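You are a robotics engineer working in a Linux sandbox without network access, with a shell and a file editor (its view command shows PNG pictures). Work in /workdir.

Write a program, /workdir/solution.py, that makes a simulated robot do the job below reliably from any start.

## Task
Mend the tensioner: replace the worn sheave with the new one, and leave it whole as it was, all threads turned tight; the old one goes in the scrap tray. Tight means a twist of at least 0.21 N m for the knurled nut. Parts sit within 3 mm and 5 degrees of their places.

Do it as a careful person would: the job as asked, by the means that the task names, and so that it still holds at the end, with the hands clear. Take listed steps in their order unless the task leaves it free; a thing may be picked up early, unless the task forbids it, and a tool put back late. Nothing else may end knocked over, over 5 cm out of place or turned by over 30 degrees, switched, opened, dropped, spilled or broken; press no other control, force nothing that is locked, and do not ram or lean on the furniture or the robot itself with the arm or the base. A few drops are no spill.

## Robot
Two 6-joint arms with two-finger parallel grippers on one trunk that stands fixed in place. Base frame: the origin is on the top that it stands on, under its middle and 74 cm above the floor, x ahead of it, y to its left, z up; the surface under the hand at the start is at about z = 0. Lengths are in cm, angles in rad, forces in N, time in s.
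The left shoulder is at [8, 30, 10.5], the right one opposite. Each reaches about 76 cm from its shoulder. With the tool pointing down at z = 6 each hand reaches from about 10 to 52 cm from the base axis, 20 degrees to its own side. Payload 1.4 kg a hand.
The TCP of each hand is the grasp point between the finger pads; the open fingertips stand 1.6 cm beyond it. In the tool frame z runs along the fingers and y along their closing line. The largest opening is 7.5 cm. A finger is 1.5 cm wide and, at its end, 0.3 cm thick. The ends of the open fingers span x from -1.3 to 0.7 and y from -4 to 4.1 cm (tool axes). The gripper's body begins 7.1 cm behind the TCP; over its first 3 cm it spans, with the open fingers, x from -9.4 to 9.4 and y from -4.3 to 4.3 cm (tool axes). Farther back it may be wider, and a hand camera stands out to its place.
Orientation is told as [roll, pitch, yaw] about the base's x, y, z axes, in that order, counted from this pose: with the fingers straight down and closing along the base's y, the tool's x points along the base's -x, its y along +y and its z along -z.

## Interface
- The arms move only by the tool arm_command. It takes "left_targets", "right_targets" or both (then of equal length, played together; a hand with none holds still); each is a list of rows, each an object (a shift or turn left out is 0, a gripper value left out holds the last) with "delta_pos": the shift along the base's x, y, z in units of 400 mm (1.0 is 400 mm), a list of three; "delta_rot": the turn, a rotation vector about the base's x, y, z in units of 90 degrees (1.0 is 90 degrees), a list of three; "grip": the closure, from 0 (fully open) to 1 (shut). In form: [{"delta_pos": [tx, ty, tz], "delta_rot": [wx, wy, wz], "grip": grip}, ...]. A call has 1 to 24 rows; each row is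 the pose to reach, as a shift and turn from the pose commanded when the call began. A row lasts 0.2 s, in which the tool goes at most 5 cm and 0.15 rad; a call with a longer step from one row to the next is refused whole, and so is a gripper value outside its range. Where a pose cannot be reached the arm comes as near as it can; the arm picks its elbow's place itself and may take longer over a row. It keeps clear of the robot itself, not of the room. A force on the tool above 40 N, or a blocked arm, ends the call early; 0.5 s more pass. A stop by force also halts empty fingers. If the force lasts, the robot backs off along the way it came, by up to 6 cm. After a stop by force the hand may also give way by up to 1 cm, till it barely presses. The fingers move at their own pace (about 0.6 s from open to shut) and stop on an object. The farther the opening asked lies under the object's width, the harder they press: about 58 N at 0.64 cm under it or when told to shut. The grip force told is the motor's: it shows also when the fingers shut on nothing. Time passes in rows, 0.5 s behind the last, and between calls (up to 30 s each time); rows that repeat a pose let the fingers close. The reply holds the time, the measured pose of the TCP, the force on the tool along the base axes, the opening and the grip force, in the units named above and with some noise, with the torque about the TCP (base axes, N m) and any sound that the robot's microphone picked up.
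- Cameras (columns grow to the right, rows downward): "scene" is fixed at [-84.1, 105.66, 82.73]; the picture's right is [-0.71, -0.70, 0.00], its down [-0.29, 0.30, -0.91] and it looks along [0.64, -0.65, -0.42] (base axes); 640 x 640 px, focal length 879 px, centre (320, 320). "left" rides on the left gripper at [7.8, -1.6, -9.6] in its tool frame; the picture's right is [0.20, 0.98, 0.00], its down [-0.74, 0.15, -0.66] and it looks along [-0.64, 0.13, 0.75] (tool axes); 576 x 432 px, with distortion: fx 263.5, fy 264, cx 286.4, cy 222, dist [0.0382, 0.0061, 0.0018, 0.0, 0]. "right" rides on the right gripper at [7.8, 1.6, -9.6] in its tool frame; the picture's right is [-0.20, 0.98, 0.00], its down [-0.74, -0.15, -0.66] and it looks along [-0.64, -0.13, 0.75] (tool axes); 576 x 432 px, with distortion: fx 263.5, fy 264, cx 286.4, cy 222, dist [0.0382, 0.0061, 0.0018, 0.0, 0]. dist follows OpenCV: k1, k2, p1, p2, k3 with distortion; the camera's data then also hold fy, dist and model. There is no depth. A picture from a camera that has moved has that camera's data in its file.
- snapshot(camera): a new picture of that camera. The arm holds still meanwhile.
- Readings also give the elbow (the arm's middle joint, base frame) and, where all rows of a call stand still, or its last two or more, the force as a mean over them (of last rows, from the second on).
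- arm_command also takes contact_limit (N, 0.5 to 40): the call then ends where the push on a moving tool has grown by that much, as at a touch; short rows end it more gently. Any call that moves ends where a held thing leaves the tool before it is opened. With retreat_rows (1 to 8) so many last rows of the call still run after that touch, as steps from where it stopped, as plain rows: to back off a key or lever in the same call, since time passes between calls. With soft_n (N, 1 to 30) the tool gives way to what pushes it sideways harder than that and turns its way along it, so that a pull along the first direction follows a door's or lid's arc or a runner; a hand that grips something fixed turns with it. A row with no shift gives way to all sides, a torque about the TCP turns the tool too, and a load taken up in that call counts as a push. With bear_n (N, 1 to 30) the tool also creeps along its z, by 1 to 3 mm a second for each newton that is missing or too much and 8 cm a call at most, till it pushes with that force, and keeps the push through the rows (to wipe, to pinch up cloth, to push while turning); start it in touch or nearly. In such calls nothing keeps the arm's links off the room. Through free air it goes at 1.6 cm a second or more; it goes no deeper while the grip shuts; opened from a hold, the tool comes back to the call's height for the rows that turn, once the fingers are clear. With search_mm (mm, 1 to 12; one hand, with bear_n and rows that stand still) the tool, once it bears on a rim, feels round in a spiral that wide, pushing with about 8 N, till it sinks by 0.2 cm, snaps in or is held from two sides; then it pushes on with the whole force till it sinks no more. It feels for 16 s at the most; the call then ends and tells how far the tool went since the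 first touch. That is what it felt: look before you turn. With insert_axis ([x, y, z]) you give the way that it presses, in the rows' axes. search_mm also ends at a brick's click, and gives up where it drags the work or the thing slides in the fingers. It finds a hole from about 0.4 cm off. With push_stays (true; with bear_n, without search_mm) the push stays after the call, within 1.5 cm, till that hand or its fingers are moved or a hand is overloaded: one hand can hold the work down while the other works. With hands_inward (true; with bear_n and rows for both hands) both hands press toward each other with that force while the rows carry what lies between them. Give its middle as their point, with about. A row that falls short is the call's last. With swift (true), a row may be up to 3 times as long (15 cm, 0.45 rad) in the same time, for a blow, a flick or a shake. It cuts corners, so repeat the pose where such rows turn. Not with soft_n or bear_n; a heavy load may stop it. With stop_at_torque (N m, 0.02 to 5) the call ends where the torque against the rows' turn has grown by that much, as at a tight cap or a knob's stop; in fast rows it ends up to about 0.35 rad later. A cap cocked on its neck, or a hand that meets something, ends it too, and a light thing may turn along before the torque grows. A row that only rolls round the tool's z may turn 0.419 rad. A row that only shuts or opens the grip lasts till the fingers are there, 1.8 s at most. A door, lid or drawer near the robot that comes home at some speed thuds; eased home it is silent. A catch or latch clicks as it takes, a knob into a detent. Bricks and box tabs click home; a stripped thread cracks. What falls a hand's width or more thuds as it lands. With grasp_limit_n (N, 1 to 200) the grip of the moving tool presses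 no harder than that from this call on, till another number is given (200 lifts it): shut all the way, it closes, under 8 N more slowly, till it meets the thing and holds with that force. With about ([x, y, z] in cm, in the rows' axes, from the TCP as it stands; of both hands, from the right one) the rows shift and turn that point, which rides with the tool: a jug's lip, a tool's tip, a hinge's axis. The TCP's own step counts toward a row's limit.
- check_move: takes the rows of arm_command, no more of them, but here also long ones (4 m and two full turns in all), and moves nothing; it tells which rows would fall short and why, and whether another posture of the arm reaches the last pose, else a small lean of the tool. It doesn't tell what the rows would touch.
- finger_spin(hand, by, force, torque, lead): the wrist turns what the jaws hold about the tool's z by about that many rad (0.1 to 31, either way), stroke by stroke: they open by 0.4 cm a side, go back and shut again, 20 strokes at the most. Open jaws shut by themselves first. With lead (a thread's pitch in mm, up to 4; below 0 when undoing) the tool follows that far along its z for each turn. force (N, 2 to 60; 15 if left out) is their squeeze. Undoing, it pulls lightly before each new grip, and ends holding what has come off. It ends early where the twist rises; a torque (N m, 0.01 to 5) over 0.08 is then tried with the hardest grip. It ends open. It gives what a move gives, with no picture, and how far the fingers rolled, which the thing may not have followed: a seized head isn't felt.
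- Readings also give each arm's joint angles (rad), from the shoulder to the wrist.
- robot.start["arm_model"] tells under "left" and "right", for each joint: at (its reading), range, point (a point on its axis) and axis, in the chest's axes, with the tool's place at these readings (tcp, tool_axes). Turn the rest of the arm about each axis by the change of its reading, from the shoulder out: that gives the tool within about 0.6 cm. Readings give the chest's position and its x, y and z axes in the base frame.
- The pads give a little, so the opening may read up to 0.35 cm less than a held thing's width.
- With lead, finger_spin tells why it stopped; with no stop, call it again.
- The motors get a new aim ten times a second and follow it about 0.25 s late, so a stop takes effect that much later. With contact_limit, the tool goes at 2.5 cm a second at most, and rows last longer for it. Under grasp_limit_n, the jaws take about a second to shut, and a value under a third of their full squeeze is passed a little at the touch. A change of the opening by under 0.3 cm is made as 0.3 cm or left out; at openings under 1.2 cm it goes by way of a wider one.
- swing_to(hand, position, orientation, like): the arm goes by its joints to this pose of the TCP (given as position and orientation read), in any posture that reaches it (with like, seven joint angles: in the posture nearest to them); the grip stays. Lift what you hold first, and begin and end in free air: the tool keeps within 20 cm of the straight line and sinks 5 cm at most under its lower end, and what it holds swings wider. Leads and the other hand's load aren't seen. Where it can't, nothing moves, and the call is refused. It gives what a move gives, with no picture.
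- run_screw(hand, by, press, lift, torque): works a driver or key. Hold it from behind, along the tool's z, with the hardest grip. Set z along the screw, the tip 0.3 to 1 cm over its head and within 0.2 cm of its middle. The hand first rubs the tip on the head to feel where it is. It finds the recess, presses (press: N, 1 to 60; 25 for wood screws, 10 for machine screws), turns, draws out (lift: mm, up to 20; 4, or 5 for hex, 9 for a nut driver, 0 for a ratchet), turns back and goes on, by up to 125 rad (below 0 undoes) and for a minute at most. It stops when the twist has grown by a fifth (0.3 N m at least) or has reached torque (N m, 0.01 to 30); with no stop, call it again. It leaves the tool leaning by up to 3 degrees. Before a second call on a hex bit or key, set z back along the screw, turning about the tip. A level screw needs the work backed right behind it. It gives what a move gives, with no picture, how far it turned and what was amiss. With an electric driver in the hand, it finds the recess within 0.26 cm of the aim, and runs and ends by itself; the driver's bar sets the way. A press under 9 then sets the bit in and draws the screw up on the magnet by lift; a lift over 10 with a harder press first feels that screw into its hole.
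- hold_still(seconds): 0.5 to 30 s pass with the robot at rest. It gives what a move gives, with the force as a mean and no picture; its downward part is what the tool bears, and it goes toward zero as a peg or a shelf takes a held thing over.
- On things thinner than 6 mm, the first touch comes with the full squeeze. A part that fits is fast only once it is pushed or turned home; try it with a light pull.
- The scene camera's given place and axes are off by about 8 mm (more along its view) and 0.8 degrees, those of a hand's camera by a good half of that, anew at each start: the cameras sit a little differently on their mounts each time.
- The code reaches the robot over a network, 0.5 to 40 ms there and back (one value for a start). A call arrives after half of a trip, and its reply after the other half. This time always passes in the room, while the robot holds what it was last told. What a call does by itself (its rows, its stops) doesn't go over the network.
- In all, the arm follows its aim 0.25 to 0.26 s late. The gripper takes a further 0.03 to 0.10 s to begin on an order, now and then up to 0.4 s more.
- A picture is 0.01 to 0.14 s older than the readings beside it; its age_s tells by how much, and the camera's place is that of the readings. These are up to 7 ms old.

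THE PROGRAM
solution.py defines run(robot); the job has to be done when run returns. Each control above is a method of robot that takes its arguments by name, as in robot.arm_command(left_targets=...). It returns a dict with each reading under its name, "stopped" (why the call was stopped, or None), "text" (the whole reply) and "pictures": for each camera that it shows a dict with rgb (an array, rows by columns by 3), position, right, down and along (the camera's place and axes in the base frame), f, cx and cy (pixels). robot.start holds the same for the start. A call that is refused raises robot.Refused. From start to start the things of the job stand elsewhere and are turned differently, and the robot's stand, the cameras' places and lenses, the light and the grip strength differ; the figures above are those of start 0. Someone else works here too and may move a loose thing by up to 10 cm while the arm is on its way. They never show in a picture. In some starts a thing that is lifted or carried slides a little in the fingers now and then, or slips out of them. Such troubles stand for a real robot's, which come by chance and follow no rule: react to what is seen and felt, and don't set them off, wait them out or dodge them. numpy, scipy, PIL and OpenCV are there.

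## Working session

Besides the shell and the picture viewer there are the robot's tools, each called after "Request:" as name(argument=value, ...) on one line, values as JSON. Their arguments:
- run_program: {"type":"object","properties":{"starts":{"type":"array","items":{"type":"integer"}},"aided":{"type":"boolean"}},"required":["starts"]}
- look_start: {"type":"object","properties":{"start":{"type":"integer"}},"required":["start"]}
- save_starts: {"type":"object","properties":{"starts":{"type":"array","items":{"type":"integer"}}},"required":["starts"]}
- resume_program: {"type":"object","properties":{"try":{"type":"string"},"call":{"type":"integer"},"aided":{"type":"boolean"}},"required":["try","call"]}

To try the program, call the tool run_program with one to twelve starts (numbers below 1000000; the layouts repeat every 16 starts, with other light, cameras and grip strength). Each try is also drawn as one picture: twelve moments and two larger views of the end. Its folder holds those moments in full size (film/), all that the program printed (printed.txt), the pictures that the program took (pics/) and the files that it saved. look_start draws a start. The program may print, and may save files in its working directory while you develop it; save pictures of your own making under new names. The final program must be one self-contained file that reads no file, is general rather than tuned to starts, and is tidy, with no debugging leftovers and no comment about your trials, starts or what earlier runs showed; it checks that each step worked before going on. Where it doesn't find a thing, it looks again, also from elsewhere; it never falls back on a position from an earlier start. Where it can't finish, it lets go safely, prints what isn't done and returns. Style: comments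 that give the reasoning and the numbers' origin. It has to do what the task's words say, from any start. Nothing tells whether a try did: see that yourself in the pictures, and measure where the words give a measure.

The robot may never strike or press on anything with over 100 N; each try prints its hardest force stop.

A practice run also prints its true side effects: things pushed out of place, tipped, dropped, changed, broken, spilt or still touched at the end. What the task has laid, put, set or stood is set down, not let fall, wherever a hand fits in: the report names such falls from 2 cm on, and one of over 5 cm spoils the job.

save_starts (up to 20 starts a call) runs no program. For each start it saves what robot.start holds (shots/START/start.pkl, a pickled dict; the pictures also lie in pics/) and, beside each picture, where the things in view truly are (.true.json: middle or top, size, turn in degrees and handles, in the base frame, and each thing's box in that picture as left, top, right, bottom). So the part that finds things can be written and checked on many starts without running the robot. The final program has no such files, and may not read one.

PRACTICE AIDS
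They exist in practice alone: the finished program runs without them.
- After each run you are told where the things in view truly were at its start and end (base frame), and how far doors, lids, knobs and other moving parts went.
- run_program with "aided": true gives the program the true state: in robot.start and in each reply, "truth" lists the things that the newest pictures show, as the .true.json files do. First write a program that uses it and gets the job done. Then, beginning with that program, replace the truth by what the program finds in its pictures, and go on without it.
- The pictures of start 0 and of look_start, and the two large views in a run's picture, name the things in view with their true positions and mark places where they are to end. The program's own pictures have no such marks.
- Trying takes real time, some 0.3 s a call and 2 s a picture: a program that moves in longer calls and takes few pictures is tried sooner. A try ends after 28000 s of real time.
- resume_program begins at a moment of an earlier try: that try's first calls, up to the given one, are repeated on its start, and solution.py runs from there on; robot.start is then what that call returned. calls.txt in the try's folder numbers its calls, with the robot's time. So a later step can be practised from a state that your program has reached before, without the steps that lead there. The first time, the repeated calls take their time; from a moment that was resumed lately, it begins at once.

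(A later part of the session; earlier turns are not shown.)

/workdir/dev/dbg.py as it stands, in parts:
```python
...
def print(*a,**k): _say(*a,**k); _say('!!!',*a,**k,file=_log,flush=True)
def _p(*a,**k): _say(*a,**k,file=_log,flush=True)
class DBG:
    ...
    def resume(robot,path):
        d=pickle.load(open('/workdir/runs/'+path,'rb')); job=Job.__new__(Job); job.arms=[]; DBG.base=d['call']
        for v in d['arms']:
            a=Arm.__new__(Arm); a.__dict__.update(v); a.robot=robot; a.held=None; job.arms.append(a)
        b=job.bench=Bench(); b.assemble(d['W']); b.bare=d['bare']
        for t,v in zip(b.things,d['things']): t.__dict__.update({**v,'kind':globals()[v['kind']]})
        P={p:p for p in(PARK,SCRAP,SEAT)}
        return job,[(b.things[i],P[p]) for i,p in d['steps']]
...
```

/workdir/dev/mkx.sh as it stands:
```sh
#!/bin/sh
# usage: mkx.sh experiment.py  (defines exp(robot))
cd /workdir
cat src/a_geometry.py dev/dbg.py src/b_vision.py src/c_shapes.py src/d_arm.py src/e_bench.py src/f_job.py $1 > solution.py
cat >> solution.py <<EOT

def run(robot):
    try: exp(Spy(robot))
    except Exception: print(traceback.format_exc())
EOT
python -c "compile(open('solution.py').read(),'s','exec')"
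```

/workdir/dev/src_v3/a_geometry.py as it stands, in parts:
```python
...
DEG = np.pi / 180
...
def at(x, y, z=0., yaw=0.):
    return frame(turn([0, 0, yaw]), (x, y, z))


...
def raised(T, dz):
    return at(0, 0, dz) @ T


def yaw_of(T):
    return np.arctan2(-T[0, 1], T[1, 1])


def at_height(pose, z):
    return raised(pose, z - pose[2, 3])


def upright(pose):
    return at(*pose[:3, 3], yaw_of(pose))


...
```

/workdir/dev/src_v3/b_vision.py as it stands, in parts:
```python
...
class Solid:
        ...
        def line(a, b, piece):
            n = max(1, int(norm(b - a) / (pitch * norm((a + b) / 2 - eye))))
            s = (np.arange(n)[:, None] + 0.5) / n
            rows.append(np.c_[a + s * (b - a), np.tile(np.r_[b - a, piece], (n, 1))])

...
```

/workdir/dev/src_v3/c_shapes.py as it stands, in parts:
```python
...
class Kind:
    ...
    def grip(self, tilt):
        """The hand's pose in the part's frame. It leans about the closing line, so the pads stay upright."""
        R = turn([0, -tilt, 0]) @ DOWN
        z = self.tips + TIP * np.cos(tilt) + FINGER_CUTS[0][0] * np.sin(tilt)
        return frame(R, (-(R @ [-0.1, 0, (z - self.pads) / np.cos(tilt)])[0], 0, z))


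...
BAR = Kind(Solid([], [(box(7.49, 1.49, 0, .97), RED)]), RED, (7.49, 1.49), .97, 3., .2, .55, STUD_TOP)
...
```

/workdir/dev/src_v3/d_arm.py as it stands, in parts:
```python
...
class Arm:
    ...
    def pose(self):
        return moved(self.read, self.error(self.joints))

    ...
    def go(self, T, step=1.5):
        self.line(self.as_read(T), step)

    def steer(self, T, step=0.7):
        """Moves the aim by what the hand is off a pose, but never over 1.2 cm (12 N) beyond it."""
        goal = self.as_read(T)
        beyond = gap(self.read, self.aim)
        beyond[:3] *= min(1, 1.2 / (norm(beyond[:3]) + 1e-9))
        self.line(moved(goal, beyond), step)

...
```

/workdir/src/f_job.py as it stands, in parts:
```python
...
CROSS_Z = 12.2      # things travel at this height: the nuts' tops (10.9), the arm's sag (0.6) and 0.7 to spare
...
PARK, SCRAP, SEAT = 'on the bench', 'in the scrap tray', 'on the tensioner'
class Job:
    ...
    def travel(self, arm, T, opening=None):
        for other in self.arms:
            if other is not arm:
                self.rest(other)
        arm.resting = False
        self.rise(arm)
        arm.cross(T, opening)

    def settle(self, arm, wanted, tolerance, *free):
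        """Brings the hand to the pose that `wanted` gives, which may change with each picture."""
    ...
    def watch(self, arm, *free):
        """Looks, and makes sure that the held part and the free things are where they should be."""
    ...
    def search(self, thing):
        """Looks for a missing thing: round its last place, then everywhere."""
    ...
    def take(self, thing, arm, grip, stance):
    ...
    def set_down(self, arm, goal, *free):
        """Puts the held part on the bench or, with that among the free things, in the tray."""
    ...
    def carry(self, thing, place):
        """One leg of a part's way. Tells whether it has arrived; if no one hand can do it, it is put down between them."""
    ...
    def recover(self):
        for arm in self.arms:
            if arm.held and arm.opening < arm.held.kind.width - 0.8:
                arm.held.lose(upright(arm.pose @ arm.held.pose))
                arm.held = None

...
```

View /workdir/pics/m.png

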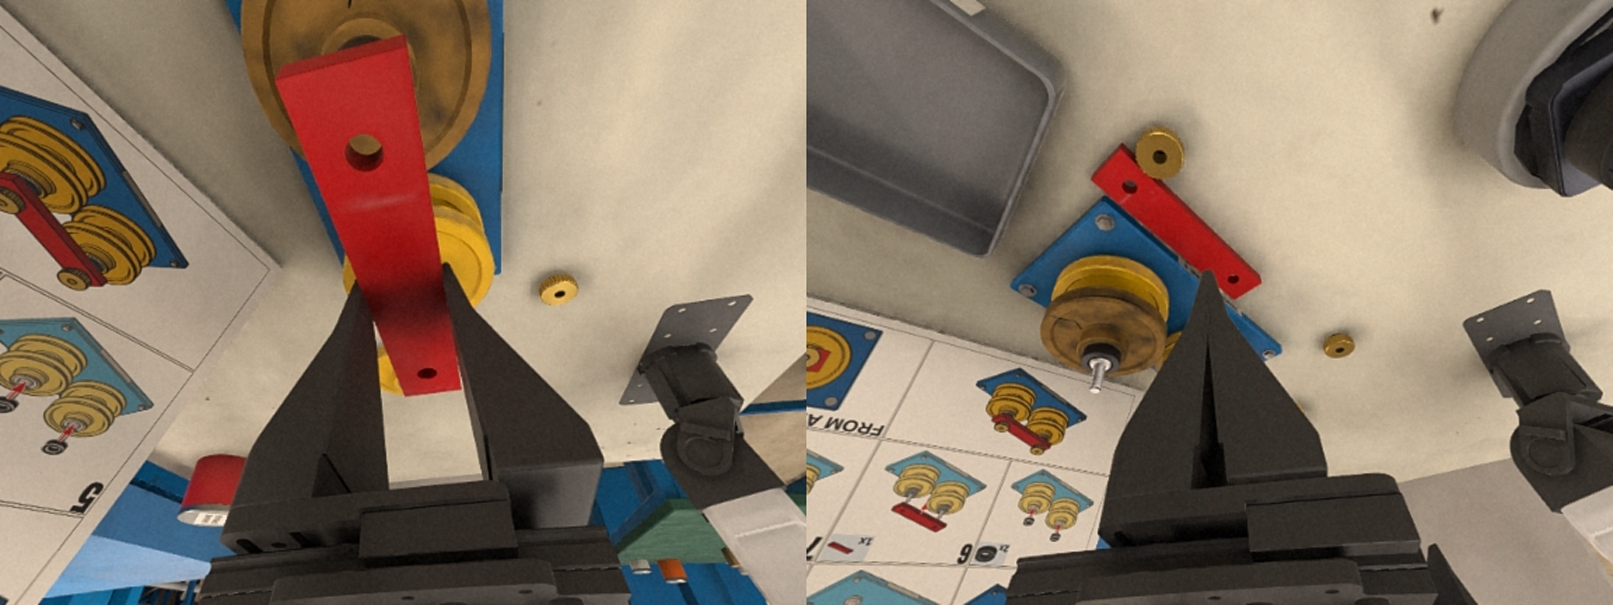

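```bash
cd /workdir; cat > dev/exp5.py <<'EOF'
def exp(robot):
    job,steps=DBG.resume(robot,'032_start3210/ck_215.pkl')
    b=job.bench; bar=b.bar
    try: job.carry(bar,PARK)
    except Mishap as m: print(m); job.recover()
    job.search(bar)
    arm=job.arms[0]
    _p('bar',bar.pose[:3,3],yaw_of(bar.pose)/DEG)
    for press in (0.6,1.0):
        g=raised(BAR.grip(8*DEG),BAR.height-BAR.tips)
        job.travel(arm,at_height(bar.pose,CROSS_Z)@g,0)
        arm.go(raised(bar.pose,4)@g); job.watch(arm,bar)
        job.settle(arm,lambda: raised(bar.pose,1)@g,.3,bar)
        arm.steer(raised(bar.pose,-press)@g,.3); job.watch(arm,bar)
        arm.line(at(-2,0)@arm.aim,.4); job.watch(arm)
        arm.go(raised(arm.pose,5)); job.watch(arm)
        job.search(bar)
        _p('bar',bar.pose[:3,3],yaw_of(bar.pose)/DEG)
    # off-centre grips
    for dx in (2.5,4.5):
        g=at(dx,0)@BAR.grip(8*DEG)
        job.take(bar,arm,g,bar.pose)
        _p('swing',dx,np.degrees((arm.pose@bar.pose)[:2,2]))
        arm.line(at(0,2)@arm.aim); arm.line(at(0,-2)@arm.aim); job.watch(arm)
        _p('swing',dx,np.degrees((arm.pose@bar.pose)[:2,2]))
        P=at_height(upright(arm.pose@bar.pose),0)
        job.set_down(arm,lambda:P)
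EOF
sh dev/mkx.sh dev/exp5.py
```

```text
(no output)
```

Request:
resume_program(try="032_start3210", call=215, aided=true)

```text
start 3210: the program ran to its end; ended at 361 s after 19 calls; force stops 0; side effects: none; picture: runs/033_start3210/film.png
truly, at the start (base frame, cm): sheave middle [30.5, 5.5, 3.0], turned -90.0 degrees; sheave middle [30.5, -5.5, 3.0], turned -90.0 degrees; sheave middle [30.5, 5.5, 6.3], turned -90.0 degrees; shaft spacer middle [30.5, 5.5, 8.0], turned -90.0 degrees; sheave middle [34.1, 23.8, 1.2], turned -172.0 degrees; tie bar middle [30.5, 0.0, 9.0], turned -90.0 degrees; knurled nut middle [30.5, 5.5, 10.2], turned -90.0 degrees; knurled nut middle [30.5, -5.5, 10.2], turned -90.0 degrees; worn sheave middle [30.5, -5.5, 6.3], turned -90.0 degrees; scrap top [28.1, -22.9, 0.4], turned -77.0 degrees; scrap tray middle [28.1, -22.9, 1.6], turned -77.0 degrees; tensioner leaflet middle [56.3, -9.9, 13.3], turned -74.0 degrees; repair clipboard middle [63.0, -48.0, 0.6], turned -99.0 degrees; sheave grease tin middle [68.0, 45.0, 3.8], turned -131.0 degrees
truly, at the end (base frame, cm): sheave middle [30.5, 5.5, 3.0], turned -90.0 degrees; sheave middle [30.5, -5.5, 3.0], turned -90.0 degrees; sheave middle [30.5, 5.5, 6.3], turned -90.0 degrees; shaft spacer middle [30.5, 5.5, 8.0], turned -90.0 degrees; sheave middle [34.1, 23.8, 1.2], turned -172.0 degrees; shaft spacer middle [30.5, -5.5, 8.0], turned -90.0 degrees; tie bar middle [21.2, -4.8, 1.3], turned -97.0 degrees; knurled nut middle [19.8, 14.6, 0.7], turned -160.0 degrees; knurled nut middle [20.0, -11.2, 0.8], turned -145.0 degrees; worn sheave middle [30.5, -5.5, 6.3], turned -90.0 degrees; scrap top [28.1, -22.9, 0.4], turned -77.0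 degrees; scrap tray middle [28.1, -22.9, 1.6], turned -77.0 degrees; tensioner leaflet middle [56.3, -9.9, 13.3], turned -74.0 degrees; sheave grease tin middle [68.0, 45.0, 3.8], turned -131.0 degrees
the right arm stopped: stopped in row 7 (right hand): the held thing left the tool; the commanded pose is now the measured one
Traceback (most recent call last):
  File "solution.py", line 1476, in run
    try: exp(Spy(robot))
         ~~~^^^^^^^^^^^^
  File "solution.py", line 1459, in exp
    job.settle(arm,lambda: raised(bar.pose,1)@g,.3,bar)
    ~~~~~~~~~~^^^^^^^^^^^^^^^^^^^^^^^^^^^^^^^^^^^^^^^^^
  File "solution.py", line 1029, in settle
    self.watch(arm, *free)
    ~~~~~~~~~~^^^^^^^^^^^^
  File "solution.py", line 1042, in watch
    raise Mishap(f'the {thing.name} is not where it was')
<run_path>.Mishap: the tie bar is not where it was
```

```bash
cd /workdir; ls runs/033_start3210/film runs/031_start17/film | head -40 | tr '\n' ' '; python - <<'EOF'
import cv2,numpy as np,glob
f=sorted(glob.glob('runs/031_start17/film/*'))
ims=[cv2.imread(f[i]) for i in (0,1,2,3)]
print([i.shape for i in ims])
cv2.imwrite('pics/m.png',np.hstack([cv2.resize(i[20:400,100:480],None,fx=1.2,fy=1.2,interpolation=cv2.INTER_CUBIC) for i in ims]))
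EOF
```

```text
runs/031_start17/film: 00_0s.png 01_40s.png 02_75s.png 03_114s.png 04_171s.png 05_239s.png 06_297s.png 07_409s.png 08_562s.png 09_695s.png 10_814s.png 11_920s.png  runs/033_start3210/film: 00_0s.png 01_22s.png 02_44s.png 03_63s.png 04_82s.png 05_110s.png 06_137s.png 07_173s.png 08_208s.png 09_245s.png 10_304s.png 11_361s.png [(400, 640, 3), (400, 640, 3), (400, 640, 3), (400, 640, 3)]
```

View /workdir/pics/m.png

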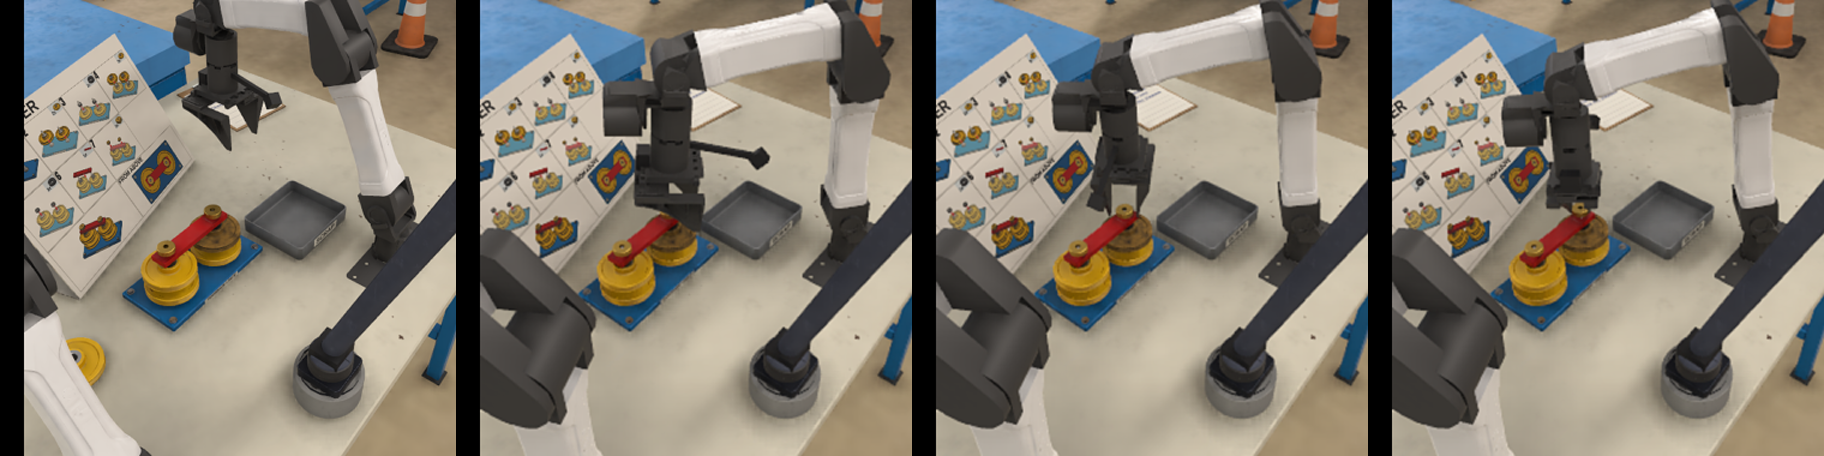

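```bash
cd /workdir; ls; wc -l src/*.py; cat dev/mk.sh; cat dev/ed.py; cat dev/sum.sh
```

```text
dev
pics
runs
shots
solution.py
src
start0
   90 src/a_geometry.py
  340 src/b_vision.py
   98 src/c_shapes.py
  192 src/d_arm.py
  192 src/e_bench.py
  462 src/f_job.py
 1374 total
#!/bin/sh
# usage: mk.sh [checkpoint [steps]]
cd /workdir
cat src/a_geometry.py dev/dbg.py src/b_vision.py src/c_shapes.py src/d_arm.py src/e_bench.py src/f_job.py > solution.py
cat >> solution.py <<EOT

_run=run
def run(robot):
    robot=Spy(robot)
    try:
        if not '$1': return _run(robot)
        job, steps = DBG.resume(robot, '$1')
        job.steps(steps${2:+[:$2]})
    except Exception:
        print(traceback.format_exc())
    finally:
        _p('END real',round(time.time()-DBG.t0),'cpu',round(time.process_time()))
EOT
python -c "compile(open('solution.py').read(),'s','exec')"
def sub(p,old,new):
    p='/workdir/src/'+p; s=open(p).read(); assert s.count(old)==1,(p,old,s.count(old)); open(p,'w').write(s.replace(old,new))
def between(p,a,b,new):
    p='/workdir/src/'+p; s=open(p).read(); i=s.index(a); j=s.index(b,i); open(p,'w').write(s[:i]+new+s[j:])
A,B,C,D,E,F='a_geometry.py b_vision.py c_shapes.py d_arm.py e_bench.py f_job.py'.split()
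#!/bin/sh
# usage: sum.sh runnumber : one line per event
for d in /workdir/runs/$1_*; do echo "== $(basename $d) grip $(grep -o ' w [23]\.[0-9]* [0-9.]*' $d/log.txt | awk '$3>20{print $3; exit}') $(grep END $d/log.txt)"; grep -E 'STEP|!!!|missed by|twist' $d/log.txt | awk '/^STEP/{s=$0; sub(/STEP /,"",s); sub(/ real.*/,"",s); next} /twist/{t=t" "$2; f=$3; next} {if(s){print "  @"s; s=""}; print "     "substr($0,1,170)} END{print "  twists"t" f="f}'; done
```

```bash
cd /workdir; cat src/a_geometry.py src/b_vision.py
```

```text
from functools import lru_cache
from itertools import product

import cv2
import numpy as np
from scipy.linalg import block_diag
from scipy.spatial import ConvexHull
from scipy.spatial.transform import Rotation

# ---------------------------------------------------------------- poses (4 x 4, cm and rad)
DEG = np.pi / 180
UP = np.array([0., 0., 1.])
DOWN = np.diag([-1., 1., -1.])      # the tool's axes at orientation [0, 0, 0]


def frame(R=np.eye(3), p=(0, 0, 0)):
    T = np.eye(4)
    T[:3, :3], T[:3, 3] = R, p
    return T


def inv(T):
    return frame(T[:3, :3].T, -T[:3, :3].T @ T[:3, 3])


def apply(T, points):
    return np.asarray(points) @ T[:3, :3].T + T[:3, 3]


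def turn(vector):
    return Rotation.from_rotvec(vector).as_matrix()


def rotvec(R):
    return Rotation.from_matrix(R).as_rotvec()


def twist(x):
    return frame(turn(x[3:]), x[:3])


def untwist(T):
    return np.r_[T[:3, 3], rotvec(T[:3, :3])]


def at(x, y, z=0., yaw=0.):
    return frame(turn([0, 0, yaw]), (x, y, z))


def gap(A, B):
    """Shift and turn, in base axes, that take pose A to pose B."""
    return np.r_[B[:3, 3] - A[:3, 3], rotvec(B[:3, :3] @ A[:3, :3].T)]


def moved(T, x):
    """Pose T shifted by x[:3] and turned about its own origin by x[3:], in base axes."""
    return frame(turn(x[3:]) @ T[:3, :3], T[:3, 3] + x[:3])


def between(A, B, shift, angle):
    """Poses from after A up to B, no farther apart than a shift and an angle."""
    x = gap(A, B)
    n = int(max(norm(x[:3]) / shift, norm(x[3:]) / angle)) + 1
    return [moved(A, x * k / n) for k in range(1, n + 1)]


def raised(T, dz):
    return at(0, 0, dz) @ T


def yaw_of(T):
    return np.arctan2(-T[0, 1], T[1, 1])


def at_height(pose, z):
    return raised(pose, z - pose[2, 3])


def upright(pose):
    return at(*pose[:3, 3], yaw_of(pose))


def wrap(angle, period=2 * np.pi):
    return (angle + period / 2) % period - period / 2


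def norm(v):
    return float(np.linalg.norm(v))


# ---------------------------------------------------------------- colours
TABLE, BLUE, YELLOW, BROWN, RED, BRASS, BLACK, STEEL, GREY, FINGER, HOLE = range(11)
# Each material's tone (redness, yellowness, log brightness; the bench top is 0), and how much each of
# the three varies with light, shade and camera. Measured on hand camera pictures.
PAINT = np.array([
    [0, 0, -.15, .008, .014, .3],           # bench top
    [-.19, -.28, -.85, .06, .07, .33],      # base plate
    [.09, .29, -.45, .025, .07, .28],       # good sheaves
    [.10, .18, -.9, .025, .035, .28],       # worn sheave
    [.47, .24, -.95, .11, .07, .3],         # tie bar
    [.08, .2, -.55, .05, .06, .42],         # nuts
    [.01, 0, -1.55, .05, .08, .4],          # spacers
    [-.007, -.03, -.65, .018, .03, .4],     # posts, bolts and bearings
    [-.01, -.033, -.7, .01, .022, .33],     # tray
    [.003, 0, -1.2, .02, .025, .3],         # fingers
    [.1, .24, -1.65, .06, .1, .45]])        # a nut's bore


# Between two greys, shade makes stronger edges than the outline does; so it does between steel and the bench.
TELLING = np.ones((len(PAINT), len(PAINT)), bool)      # by the material inside and outside of an outline
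TELLING[BLACK:, BLACK:] = TELLING[:, FINGER] = TELLING[STEEL, TABLE] = False
np.fill_diagonal(TELLING, False)


def tone(colour):
    total = colour.sum(-1) + 0.15
    r, g, b = np.moveaxis(colour, -1, 0)
    return np.stack([(r - g) / total, ((r + g) / 2 - b) / total, np.log(total / 3.15)], -1)


def likeness(tones, material):
    paint = PAINT[material]
    off = (((tones - paint[..., :3]) / paint[..., 3:]) ** 2).sum(-1)
    return (1 + off / 5) ** -4 / paint[..., 3:].prod(-1)


# ---------------------------------------------------------------- shapes
class Solid:
    """A rigid shape, made of upright cylinders (x, y, z0, z1, radius, bore radius, material)
    and convex hulls (corners, material)."""

    def __init__(self, cylinders=(), hulls=()):
        self.cylinders = np.array(cylinders, float).reshape(-1, 7)
        self.materials = [int(m) for m in self.cylinders[:, 6]] + [m for _, m in hulls]
        self.hulls = []
        for corners, _ in hulls:
            hull = ConvexHull(np.array(corners, float))
            planes = hull.equations
            ridges = np.array([(*np.delete(hull.simplices[i], k), i, j)
                               for i, row in enumerate(hull.neighbors) for k, j in enumerate(row)
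                               if i < j and planes[i, :3] @ planes[j, :3] < 0.99999])
            self.hulls.append((np.unique(planes.round(6), axis=0), hull.points[ridges[:, :2]],
                               planes[ridges[:, 2:]]))

    def distance(self, points):
        """How far each point lies outside, at least; bores count as filled."""
        x, y, z0, z1, r = self.cylinders.T[:5, :, None]
        px, py, pz = points.T
        pieces = [np.maximum(np.hypot(px - x, py - y) - r, np.maximum(z0 - pz, pz - z1))]
        pieces += [(planes[:, :3] @ points.T + planes[:, 3:]).max(0)[None] for planes, _, _ in self.hulls]
        return np.concatenate(pieces).min(0)

    def hits(self, eye, rays):
        """How far along each ray each piece is met (inf: not at all)."""
        x, y, z0, z1, r, bore = self.cylinders.T[:6, :, None]
        ox, oy = eye[0] - x, eye[1] - y
        flat = rays[:, 0] ** 2 + rays[:, 1] ** 2 + 1e-12
        mid = -(ox * rays[:, 0] + oy * rays[:, 1]) / flat
        half, hollow = np.sqrt(np.maximum(mid ** 2 - (ox ** 2 + oy ** 2 - np.array([r, bore]) ** 2) / flat, 0))
        ends = (np.array([z0, z1]) - eye[2]) / (rays[:, 2] + 1e-12)
        enter = np.maximum(mid - half, ends.min(0))
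        enter = [np.where(abs(enter - mid) < hollow, mid + hollow, enter)]
        leave = [np.minimum(mid + half, ends.max(0))]
        for planes, _, _ in self.hulls:
            rate = planes[:, :3] @ rays.T + 1e-12
            t = -(planes[:, :3] @ eye + planes[:, 3])[:, None] / rate
            enter.append(np.where(rate < 0, t, -np.inf).max(0)[None])
            leave.append(np.where(rate > 0, t, np.inf).min(0)[None])
        enter, leave = np.concatenate(enter), np.concatenate(leave)
        return np.where((enter < leave) & (enter > 0), enter, np.inf)

    def outline(self, eye, pitch):
        """Rows (point, tangent, piece) on each piece's silhouette, `pitch` rad apart."""
        rows = []

        def line(a, b, piece):
            n = max(1, int(norm(b - a) / (pitch * norm((a + b) / 2 - eye))))
            s = (np.arange(n)[:, None] + 0.5) / n
            rows.append(np.c_[a + s * (b - a), np.tile(np.r_[b - a, piece], (n, 1))])

        for piece, (x, y, z0, z1, r, bore, _) in enumerate(self.cylinders):
            v = eye[:2] - (x, y)
            n = max(10, int(2 * np.pi * r / (pitch * norm(eye - (x, y, z1)))))
            a = np.arange(n) * 2 * np.pi / n
            ring = np.c_[np.cos(a), np.sin(a)]
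            for z, face_seen in ((z0, eye[2] < z0), (z1, eye[2] > z1)):
                for radius, c in ((r, ring[(ring @ v > r) != face_seen]),
                                  (bore, ring[((ring @ v > bore) == face_seen) & (bore > 0)])):
                    one = np.ones(len(c))
                    rows.append(np.c_[c * radius + (x, y), z * one, -c[:, 1], c[:, 0], 0 * one, piece * one])
            if norm(v) > r and z1 - z0 > 0.15:
                for side in (-1, 1):
                    a = np.arctan2(v[1], v[0]) + side * np.arccos(r / norm(v))
                    foot = np.array([x + r * np.cos(a), y + r * np.sin(a), z0])
                    line(foot, foot + (z1 - z0) * UP, piece)
        for piece, (_, ridges, faces) in enumerate(self.hulls, len(self.cylinders)):
            seen = faces[..., :3] @ eye + faces[..., 3] > 0
            for a, b in ridges[seen[:, 0] != seen[:, 1]]:
                line(a, b, piece)
        return np.concatenate(rows)


# ---------------------------------------------------------------- pictures
PITCH = 4       # px between the points at which an edge is measured


class View:
    """A picture with its lens; colours are taken relative to the pale bench top."""

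    def __init__(self, picture):
        rgb = picture['rgb']
        self.size = np.array(rgb.shape[1::-1])
        self.focal = np.array([picture['f'], picture.get('fy', picture['f'])])
        self.centre = np.array([picture['cx'], picture['cy']])
        self.dist = np.array(picture.get('dist', np.zeros(5)), float)
        axes = np.array([picture['right'], picture['down'], picture['along']]).T
        self.pose = frame(Rotation.from_matrix(axes).as_matrix(), picture['position'])
        some = rgb[::4, ::4].reshape(-1, 3).astype(float)
        pale = some[(np.ptp(some, axis=1) < 0.3 * some.max(1)) & (some.mean(1) > 100)]
        self.white = np.median(pale, 0) if len(pale) > 100 else np.full(3, 170.)
        self.rgb = (rgb / self.white).astype(np.float32)
        self._maps = None

    def pixels(self, points):
        """Where points, given in the camera's axes, show (OpenCV's lens model)."""
        x, y = np.moveaxis(points[..., :2] / np.maximum(points[..., 2:], 1e-3), -1, 0)
        k1, k2, p1, p2, k3 = self.dist
        r2 = x * x + y * y
        k = 1 + r2 * (k1 + r2 * (k2 + r2 * k3))
        u = x * k + 2 * p1 * x * y + p2 * (r2 + 2 * x * x)
        v = y * k + p1 * (r2 + 2 * y * y) + 2 * p2 * x * y
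        return np.stack([u, v], -1) * self.focal + self.centre

    def inside(self, uv, margin=0):
        return ((uv >= margin) & (uv <= self.size - 1 - margin)).all(-1)

    def shows(self, materials, uv, rivals):
        """0 to 1: how surely the picture at uv shows the materials, and not their rivals or anything else."""
        if self._maps is None:
            tones = tone(cv2.GaussianBlur(self.rgb, (0, 0), 1))
            self._maps = np.stack([likeness(tones, m) for m in range(len(PAINT))]).astype(np.float32)
        u, v = np.moveaxis(np.clip(uv, 0, self.size - 1).round().astype(int), -1, 0)
        like = self._maps[materials, v, u]
        return like / (like + self._maps[rivals, v, u] + 10) * self.inside(uv)


def first_hit(bodies, rays):
    """Index of the piece that each camera ray meets first; -1 for none."""
    depth = np.concatenate([solid.hits(inv(T)[:3, 3], rays @ T[:3, :3]) for solid, T in bodies])
    return np.where(np.isfinite(depth.min(0)), depth.argmin(0), -1)


def materials_of(bodies):
    """The material of each piece, and last that of the background."""
    return np.array([m for solid, _ in bodies for m in solid.materials] + [TABLE])


class Edges:
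    """The points at which bodies (solid, pose in the camera) should show a change of colour."""

    def __init__(self, view, bodies, wanted, pitch=PITCH):
        focal = view.focal[0]
        first = np.cumsum([0] + [len(solid.materials) for solid, _ in bodies])
        rows = [np.zeros((0, 11))]
        for i in wanted:
            solid, T = bodies[i]
            o = solid.outline(inv(T)[:3, 3], pitch / focal)
            rows.append(np.c_[apply(T, o[:, :3]), o[:, 3:6] @ T[:3, :3].T, o[:, 6] + first[i],
                              np.full(len(o), i), o[:, :3]])
        rows = np.concatenate(rows)
        rows = rows[(rows[:, 2] > 1) & view.inside(view.pixels(rows[:, :3]), 4)]
        materials = materials_of(bodies)
        ray = rows[:, :3] / rows[:, 2:3]
        along = rows[:, 3:5] - ray[:, :2] * rows[:, 5:6]
        out = np.c_[-along[:, 1], along[:, 0], np.zeros(len(rows))]
        out /= focal * np.linalg.norm(out, axis=1)[:, None] + 1e-12     # one pixel across the edge
        a, b = first_hit(bodies, ray - 0.05 * out), first_hit(bodies, ray + 0.05 * out)
        flip = b == rows[:, 6]
        out[flip] *= -1
        a, b = np.where(flip, b, a), np.where(flip, a, b)
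        keep = np.flatnonzero((a == rows[:, 6]) & TELLING[materials[a], materials[b]])
        for piece, side in ((a, -2.5), (b, 2.5)):       # a second edge this near would blur into it
            keep = keep[materials[first_hit(bodies, ray[keep] + side * out[keep])] == materials[piece[keep]]]
        self.body, self.local = rows[keep, 7].astype(int), rows[keep, 8:]
        self.inner, self.outer = materials[a[keep]], materials[b[keep]]
        self.uv = view.pixels(ray[keep])
        normal = view.pixels(ray[keep] + out[keep]) - self.uv
        self.normal = normal / np.linalg.norm(normal, axis=1)[:, None]

    def measure(self, view, reach):
        """Offsets (px) to the picture's edges within `reach`, and which of them were found."""
        if not len(self.uv):
            return np.zeros(0), np.zeros(0, bool)
        s = np.arange(-reach - 4, reach + 4.01, 0.5)
        uv = self.uv[:, None] + self.normal[:, None] * s[:, None]
        colours = cv2.remap(view.rgb, uv.astype(np.float32), None, cv2.INTER_LINEAR,
                            borderMode=cv2.BORDER_REPLICATE)
        tones = tone(colours)
        a, b = likeness(tones, self.inner[:, None]), likeness(tones, self.outer[:, None])
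        # Outside, a colour that is neither's (the leaflet, the room) counts half.
        weight = view.inside(uv) / (a + b + 3)
        a, b = np.cumsum(a * weight, 1), np.cumsum((b + 1.5) * weight, 1)
        j, n = np.arange(8, len(s) - 8), np.arange(len(uv))
        score = np.minimum(a[:, j - 1] - a[:, j - 7], b[:, j + 6] - b[:, j]) / 6
        best = (score - 0.15 * (s[j] / reach) ** 2).argmax(1)
        # The steepest change from the one side's colour to the other's gives the fraction of a pixel.
        window = colours[n[:, None], j[best, None] + np.arange(-7, 8)]
        step = window[:, 10:14].mean(1) - window[:, 1:5].mean(1)
        slope = cv2.GaussianBlur(((window[:, 2:] - window[:, :-2]) * step[:, None]).sum(-1), (5, 1), 1)
        peak = slope[:, 2:-2].argmax(1) + 2
        lo, mid, hi = slope[n, peak - 1], slope[n, peak], slope[n, peak + 1]
        fraction = np.clip((lo - hi) / np.minimum(2 * (lo + hi - 2 * mid), -1e-9), -1, 1)
        found = (score[n, best] > 0.4) & (mid >= np.maximum(lo, hi)) & (np.linalg.norm(step, axis=1) > 0.1)
        return s[j[best]] + (peak - 6 + fraction) / 2, found


class Body:
    """A solid in a fit. Its pose is in the base frame, or in the tool's if it is `carried`.
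    `spread` (6, own axes) frees the pose; one that is not `used` only hides others."""

    def __init__(self, solid, pose, carried=False, spread=None, used=True):
        self.solid, self.pose, self.carried, self.spread, self.used = solid, pose, carried, spread, used
        self.expected = self.matched = 0

    def in_camera(self, tool, mount):
        return self.solid, inv(mount) @ (self.pose if self.carried else inv(tool) @ self.pose)


def share(bodies):
    """The share of these bodies' edges that a fit found; a few edges alone prove little."""
    return sum(b.matched for b in bodies) / (sum(b.expected for b in bodies) + 5)


def fit(view, tool, doubt, mount, bodies, reaches, start=None):
    """Gauss-Newton fit of the tool's pose (covariance `doubt`, base axes) and of the free bodies to
    the picture's edges, sought within fewer pixels each round. Gives the pose and its covariance."""
    free = [b for b in bodies if b.spread is not None]
    priors = [tool] + [b.pose for b in free]
    axes = np.kron(np.eye(2), tool[:3, :3])
    stiff = block_diag(np.linalg.inv(axes.T @ doubt @ axes), *[np.diag(1 / b.spread ** 2) for b in free])
    wanted = [i for i, b in enumerate(bodies) if b.used]
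    tool = tool if start is None else start
    for reach in reaches:
        edges = Edges(view, [b.in_camera(tool, mount) for b in bodies], wanted)
        offset, found = edges.measure(view, reach)
        seen = edges.uv + edges.normal * offset[:, None]
        fixed = ~np.array([b.carried for b in bodies])[edges.body]
        for _ in range(4):
            T = np.array([b.in_camera(tool, mount)[1] for b in bodies])[edges.body]
            P = np.einsum('nij,nj->ni', T[:, :3, :3], edges.local) + T[:, :3, 3]
            miss = ((view.pixels(P) - seen) * edges.normal).sum(1)
            slope = np.c_[edges.normal, -(edges.normal * P[:, :2]).sum(1) / P[:, 2]] * view.focal[0] / P[:, 2:]
            g = slope @ mount[:3, :3].T
            columns = [-np.c_[g, np.cross(apply(mount, P), g)] * fixed[:, None]]
            g = np.einsum('nij,ni->nj', T[:, :3, :3], slope)
            columns += [np.c_[g, np.cross(edges.local, g)] * (edges.body == bodies.index(b))[:, None] for b in free]
            J = np.hstack(columns)
            # Neighbouring points err together, so each counts as if it were good to 1 px only.
            weight = found / (1 + (miss / (reach / 4)) ** 2)
            drift = np.concatenate([untwist(inv(a) @ b) for a, b in zip(priors, [tool] + [b.pose for b in free])])
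            H = J.T @ (J * weight[:, None]) + stiff
            x = -np.linalg.solve(H, J.T @ (weight * miss) + stiff @ drift).reshape(-1, 6)
            tool = tool @ twist(x[0])
            for b, step in zip(free, x[1:]):
                b.pose = b.pose @ twist(step)
    near = found & (abs(miss) < np.where(edges.inner == GREY, 2.5, 1.2))     # px; the tray blurs into its shade
    for i, b in enumerate(bodies):
        own = edges.body == i
        b.expected, b.matched = own.sum(), (own & near).sum()
    DBG.fit(view, edges, -miss, found, seen)
    return tool, axes @ np.linalg.inv(H)[:6, :6] @ axes.T


def rough_turn(view, edges, reach=50):
    """The turn of the camera that lays the edges roughly between their colours."""
    if len(edges.uv) < 10:
        return np.eye(3)
    grid = np.mgrid[-reach:reach + 1:2, -reach:reach + 1:2].reshape(2, -1).T
    best = []
    for roll in np.arange(-6, 7, 3) * DEG:
        score = 1
        for side, material, rival in ((-3, edges.inner, edges.outer), (3, edges.outer, edges.inner)):
            uv = (edges.uv + side * edges.normal - view.centre) @ turn(roll * UP)[:2, :2].T + view.centre
            score = score * view.shows(material, uv + grid[:, None], rival)
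        score = score.mean(1)
        best.append((score.max(), roll, *(grid[score.argmax()] / view.focal)))
    _, roll, du, dv = max(best)
    return (turn([-dv, du, 0]) @ turn(roll * UP)).T


# ---------------------------------------------------------------- searching a picture
CELL = 0.5
GROUND = np.moveaxis(np.mgrid[0:56:CELL, -56:56:CELL], 0, -1)     # all that the hands can reach


def level(view, camera, known, z):
    """The cells of GROUND at height z: their pixels, and the material of the known body that
    their rays meet (TABLE for none)."""
    rays = apply(inv(camera), np.dstack([GROUND, np.full(GROUND.shape[:2], z)]))
    uv = view.pixels(rays)
    shown = view.inside(uv) & (rays[..., 2] > 1) & (np.hypot(rays[..., 0], rays[..., 1]) < 1.5 * rays[..., 2])
    uv[~shown] = -1
    expected = np.full(shown.shape, TABLE)
    expected[shown] = materials_of(known)[first_hit(known, rays[shown])]
    return uv, expected


def sightings(view, camera, known, kind, z):
    """Likely poses, best first, of a thing of this kind lying on a level at height z: patches of its
    colour and size, ringed by another colour, that no known body accounts for."""
    uv, expected = level(view, camera, known, z + 0.6 * kind.height)
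    evidence = np.minimum(view.shows(kind.paint, uv, expected), view.shows(kind.paint, uv, TABLE))
    evidence *= (expected != kind.paint) & (expected != FINGER)
    n = int((kind.radius + 2.5) / CELL)
    cells = np.mgrid[-n:n + 1, -n:n + 1].reshape(2, -1).T * CELL
    yaws = np.arange(0, 1 if kind.round else 180, 6) * DEG
    score = []
    for yaw in yaws:
        outside = kind.margin(cells @ turn(yaw * UP)[:2, :2]).reshape(2 * n + 1, -1)
        core, ring = outside < 0, (outside > 0.6) & (outside < 1.8)
        score.append(cv2.filter2D(evidence, -1, core / core.sum() - ring / ring.sum(), borderType=cv2.BORDER_CONSTANT))
    score = np.array(score)
    for _ in range(4):
        k, *cell = np.unravel_index(score.argmax(), score.shape)
        if score.max() < 0.2:
            return
        centre = GROUND[tuple(cell)]
        yield at(*centre, z, yaws[k])
        alike = abs(wrap(yaws - yaws[k], np.pi)) < 50 * DEG
        score[alike[:, None, None] & (np.linalg.norm(GROUND - centre, axis=-1) < kind.half.min() + 1.5)] = 0
```

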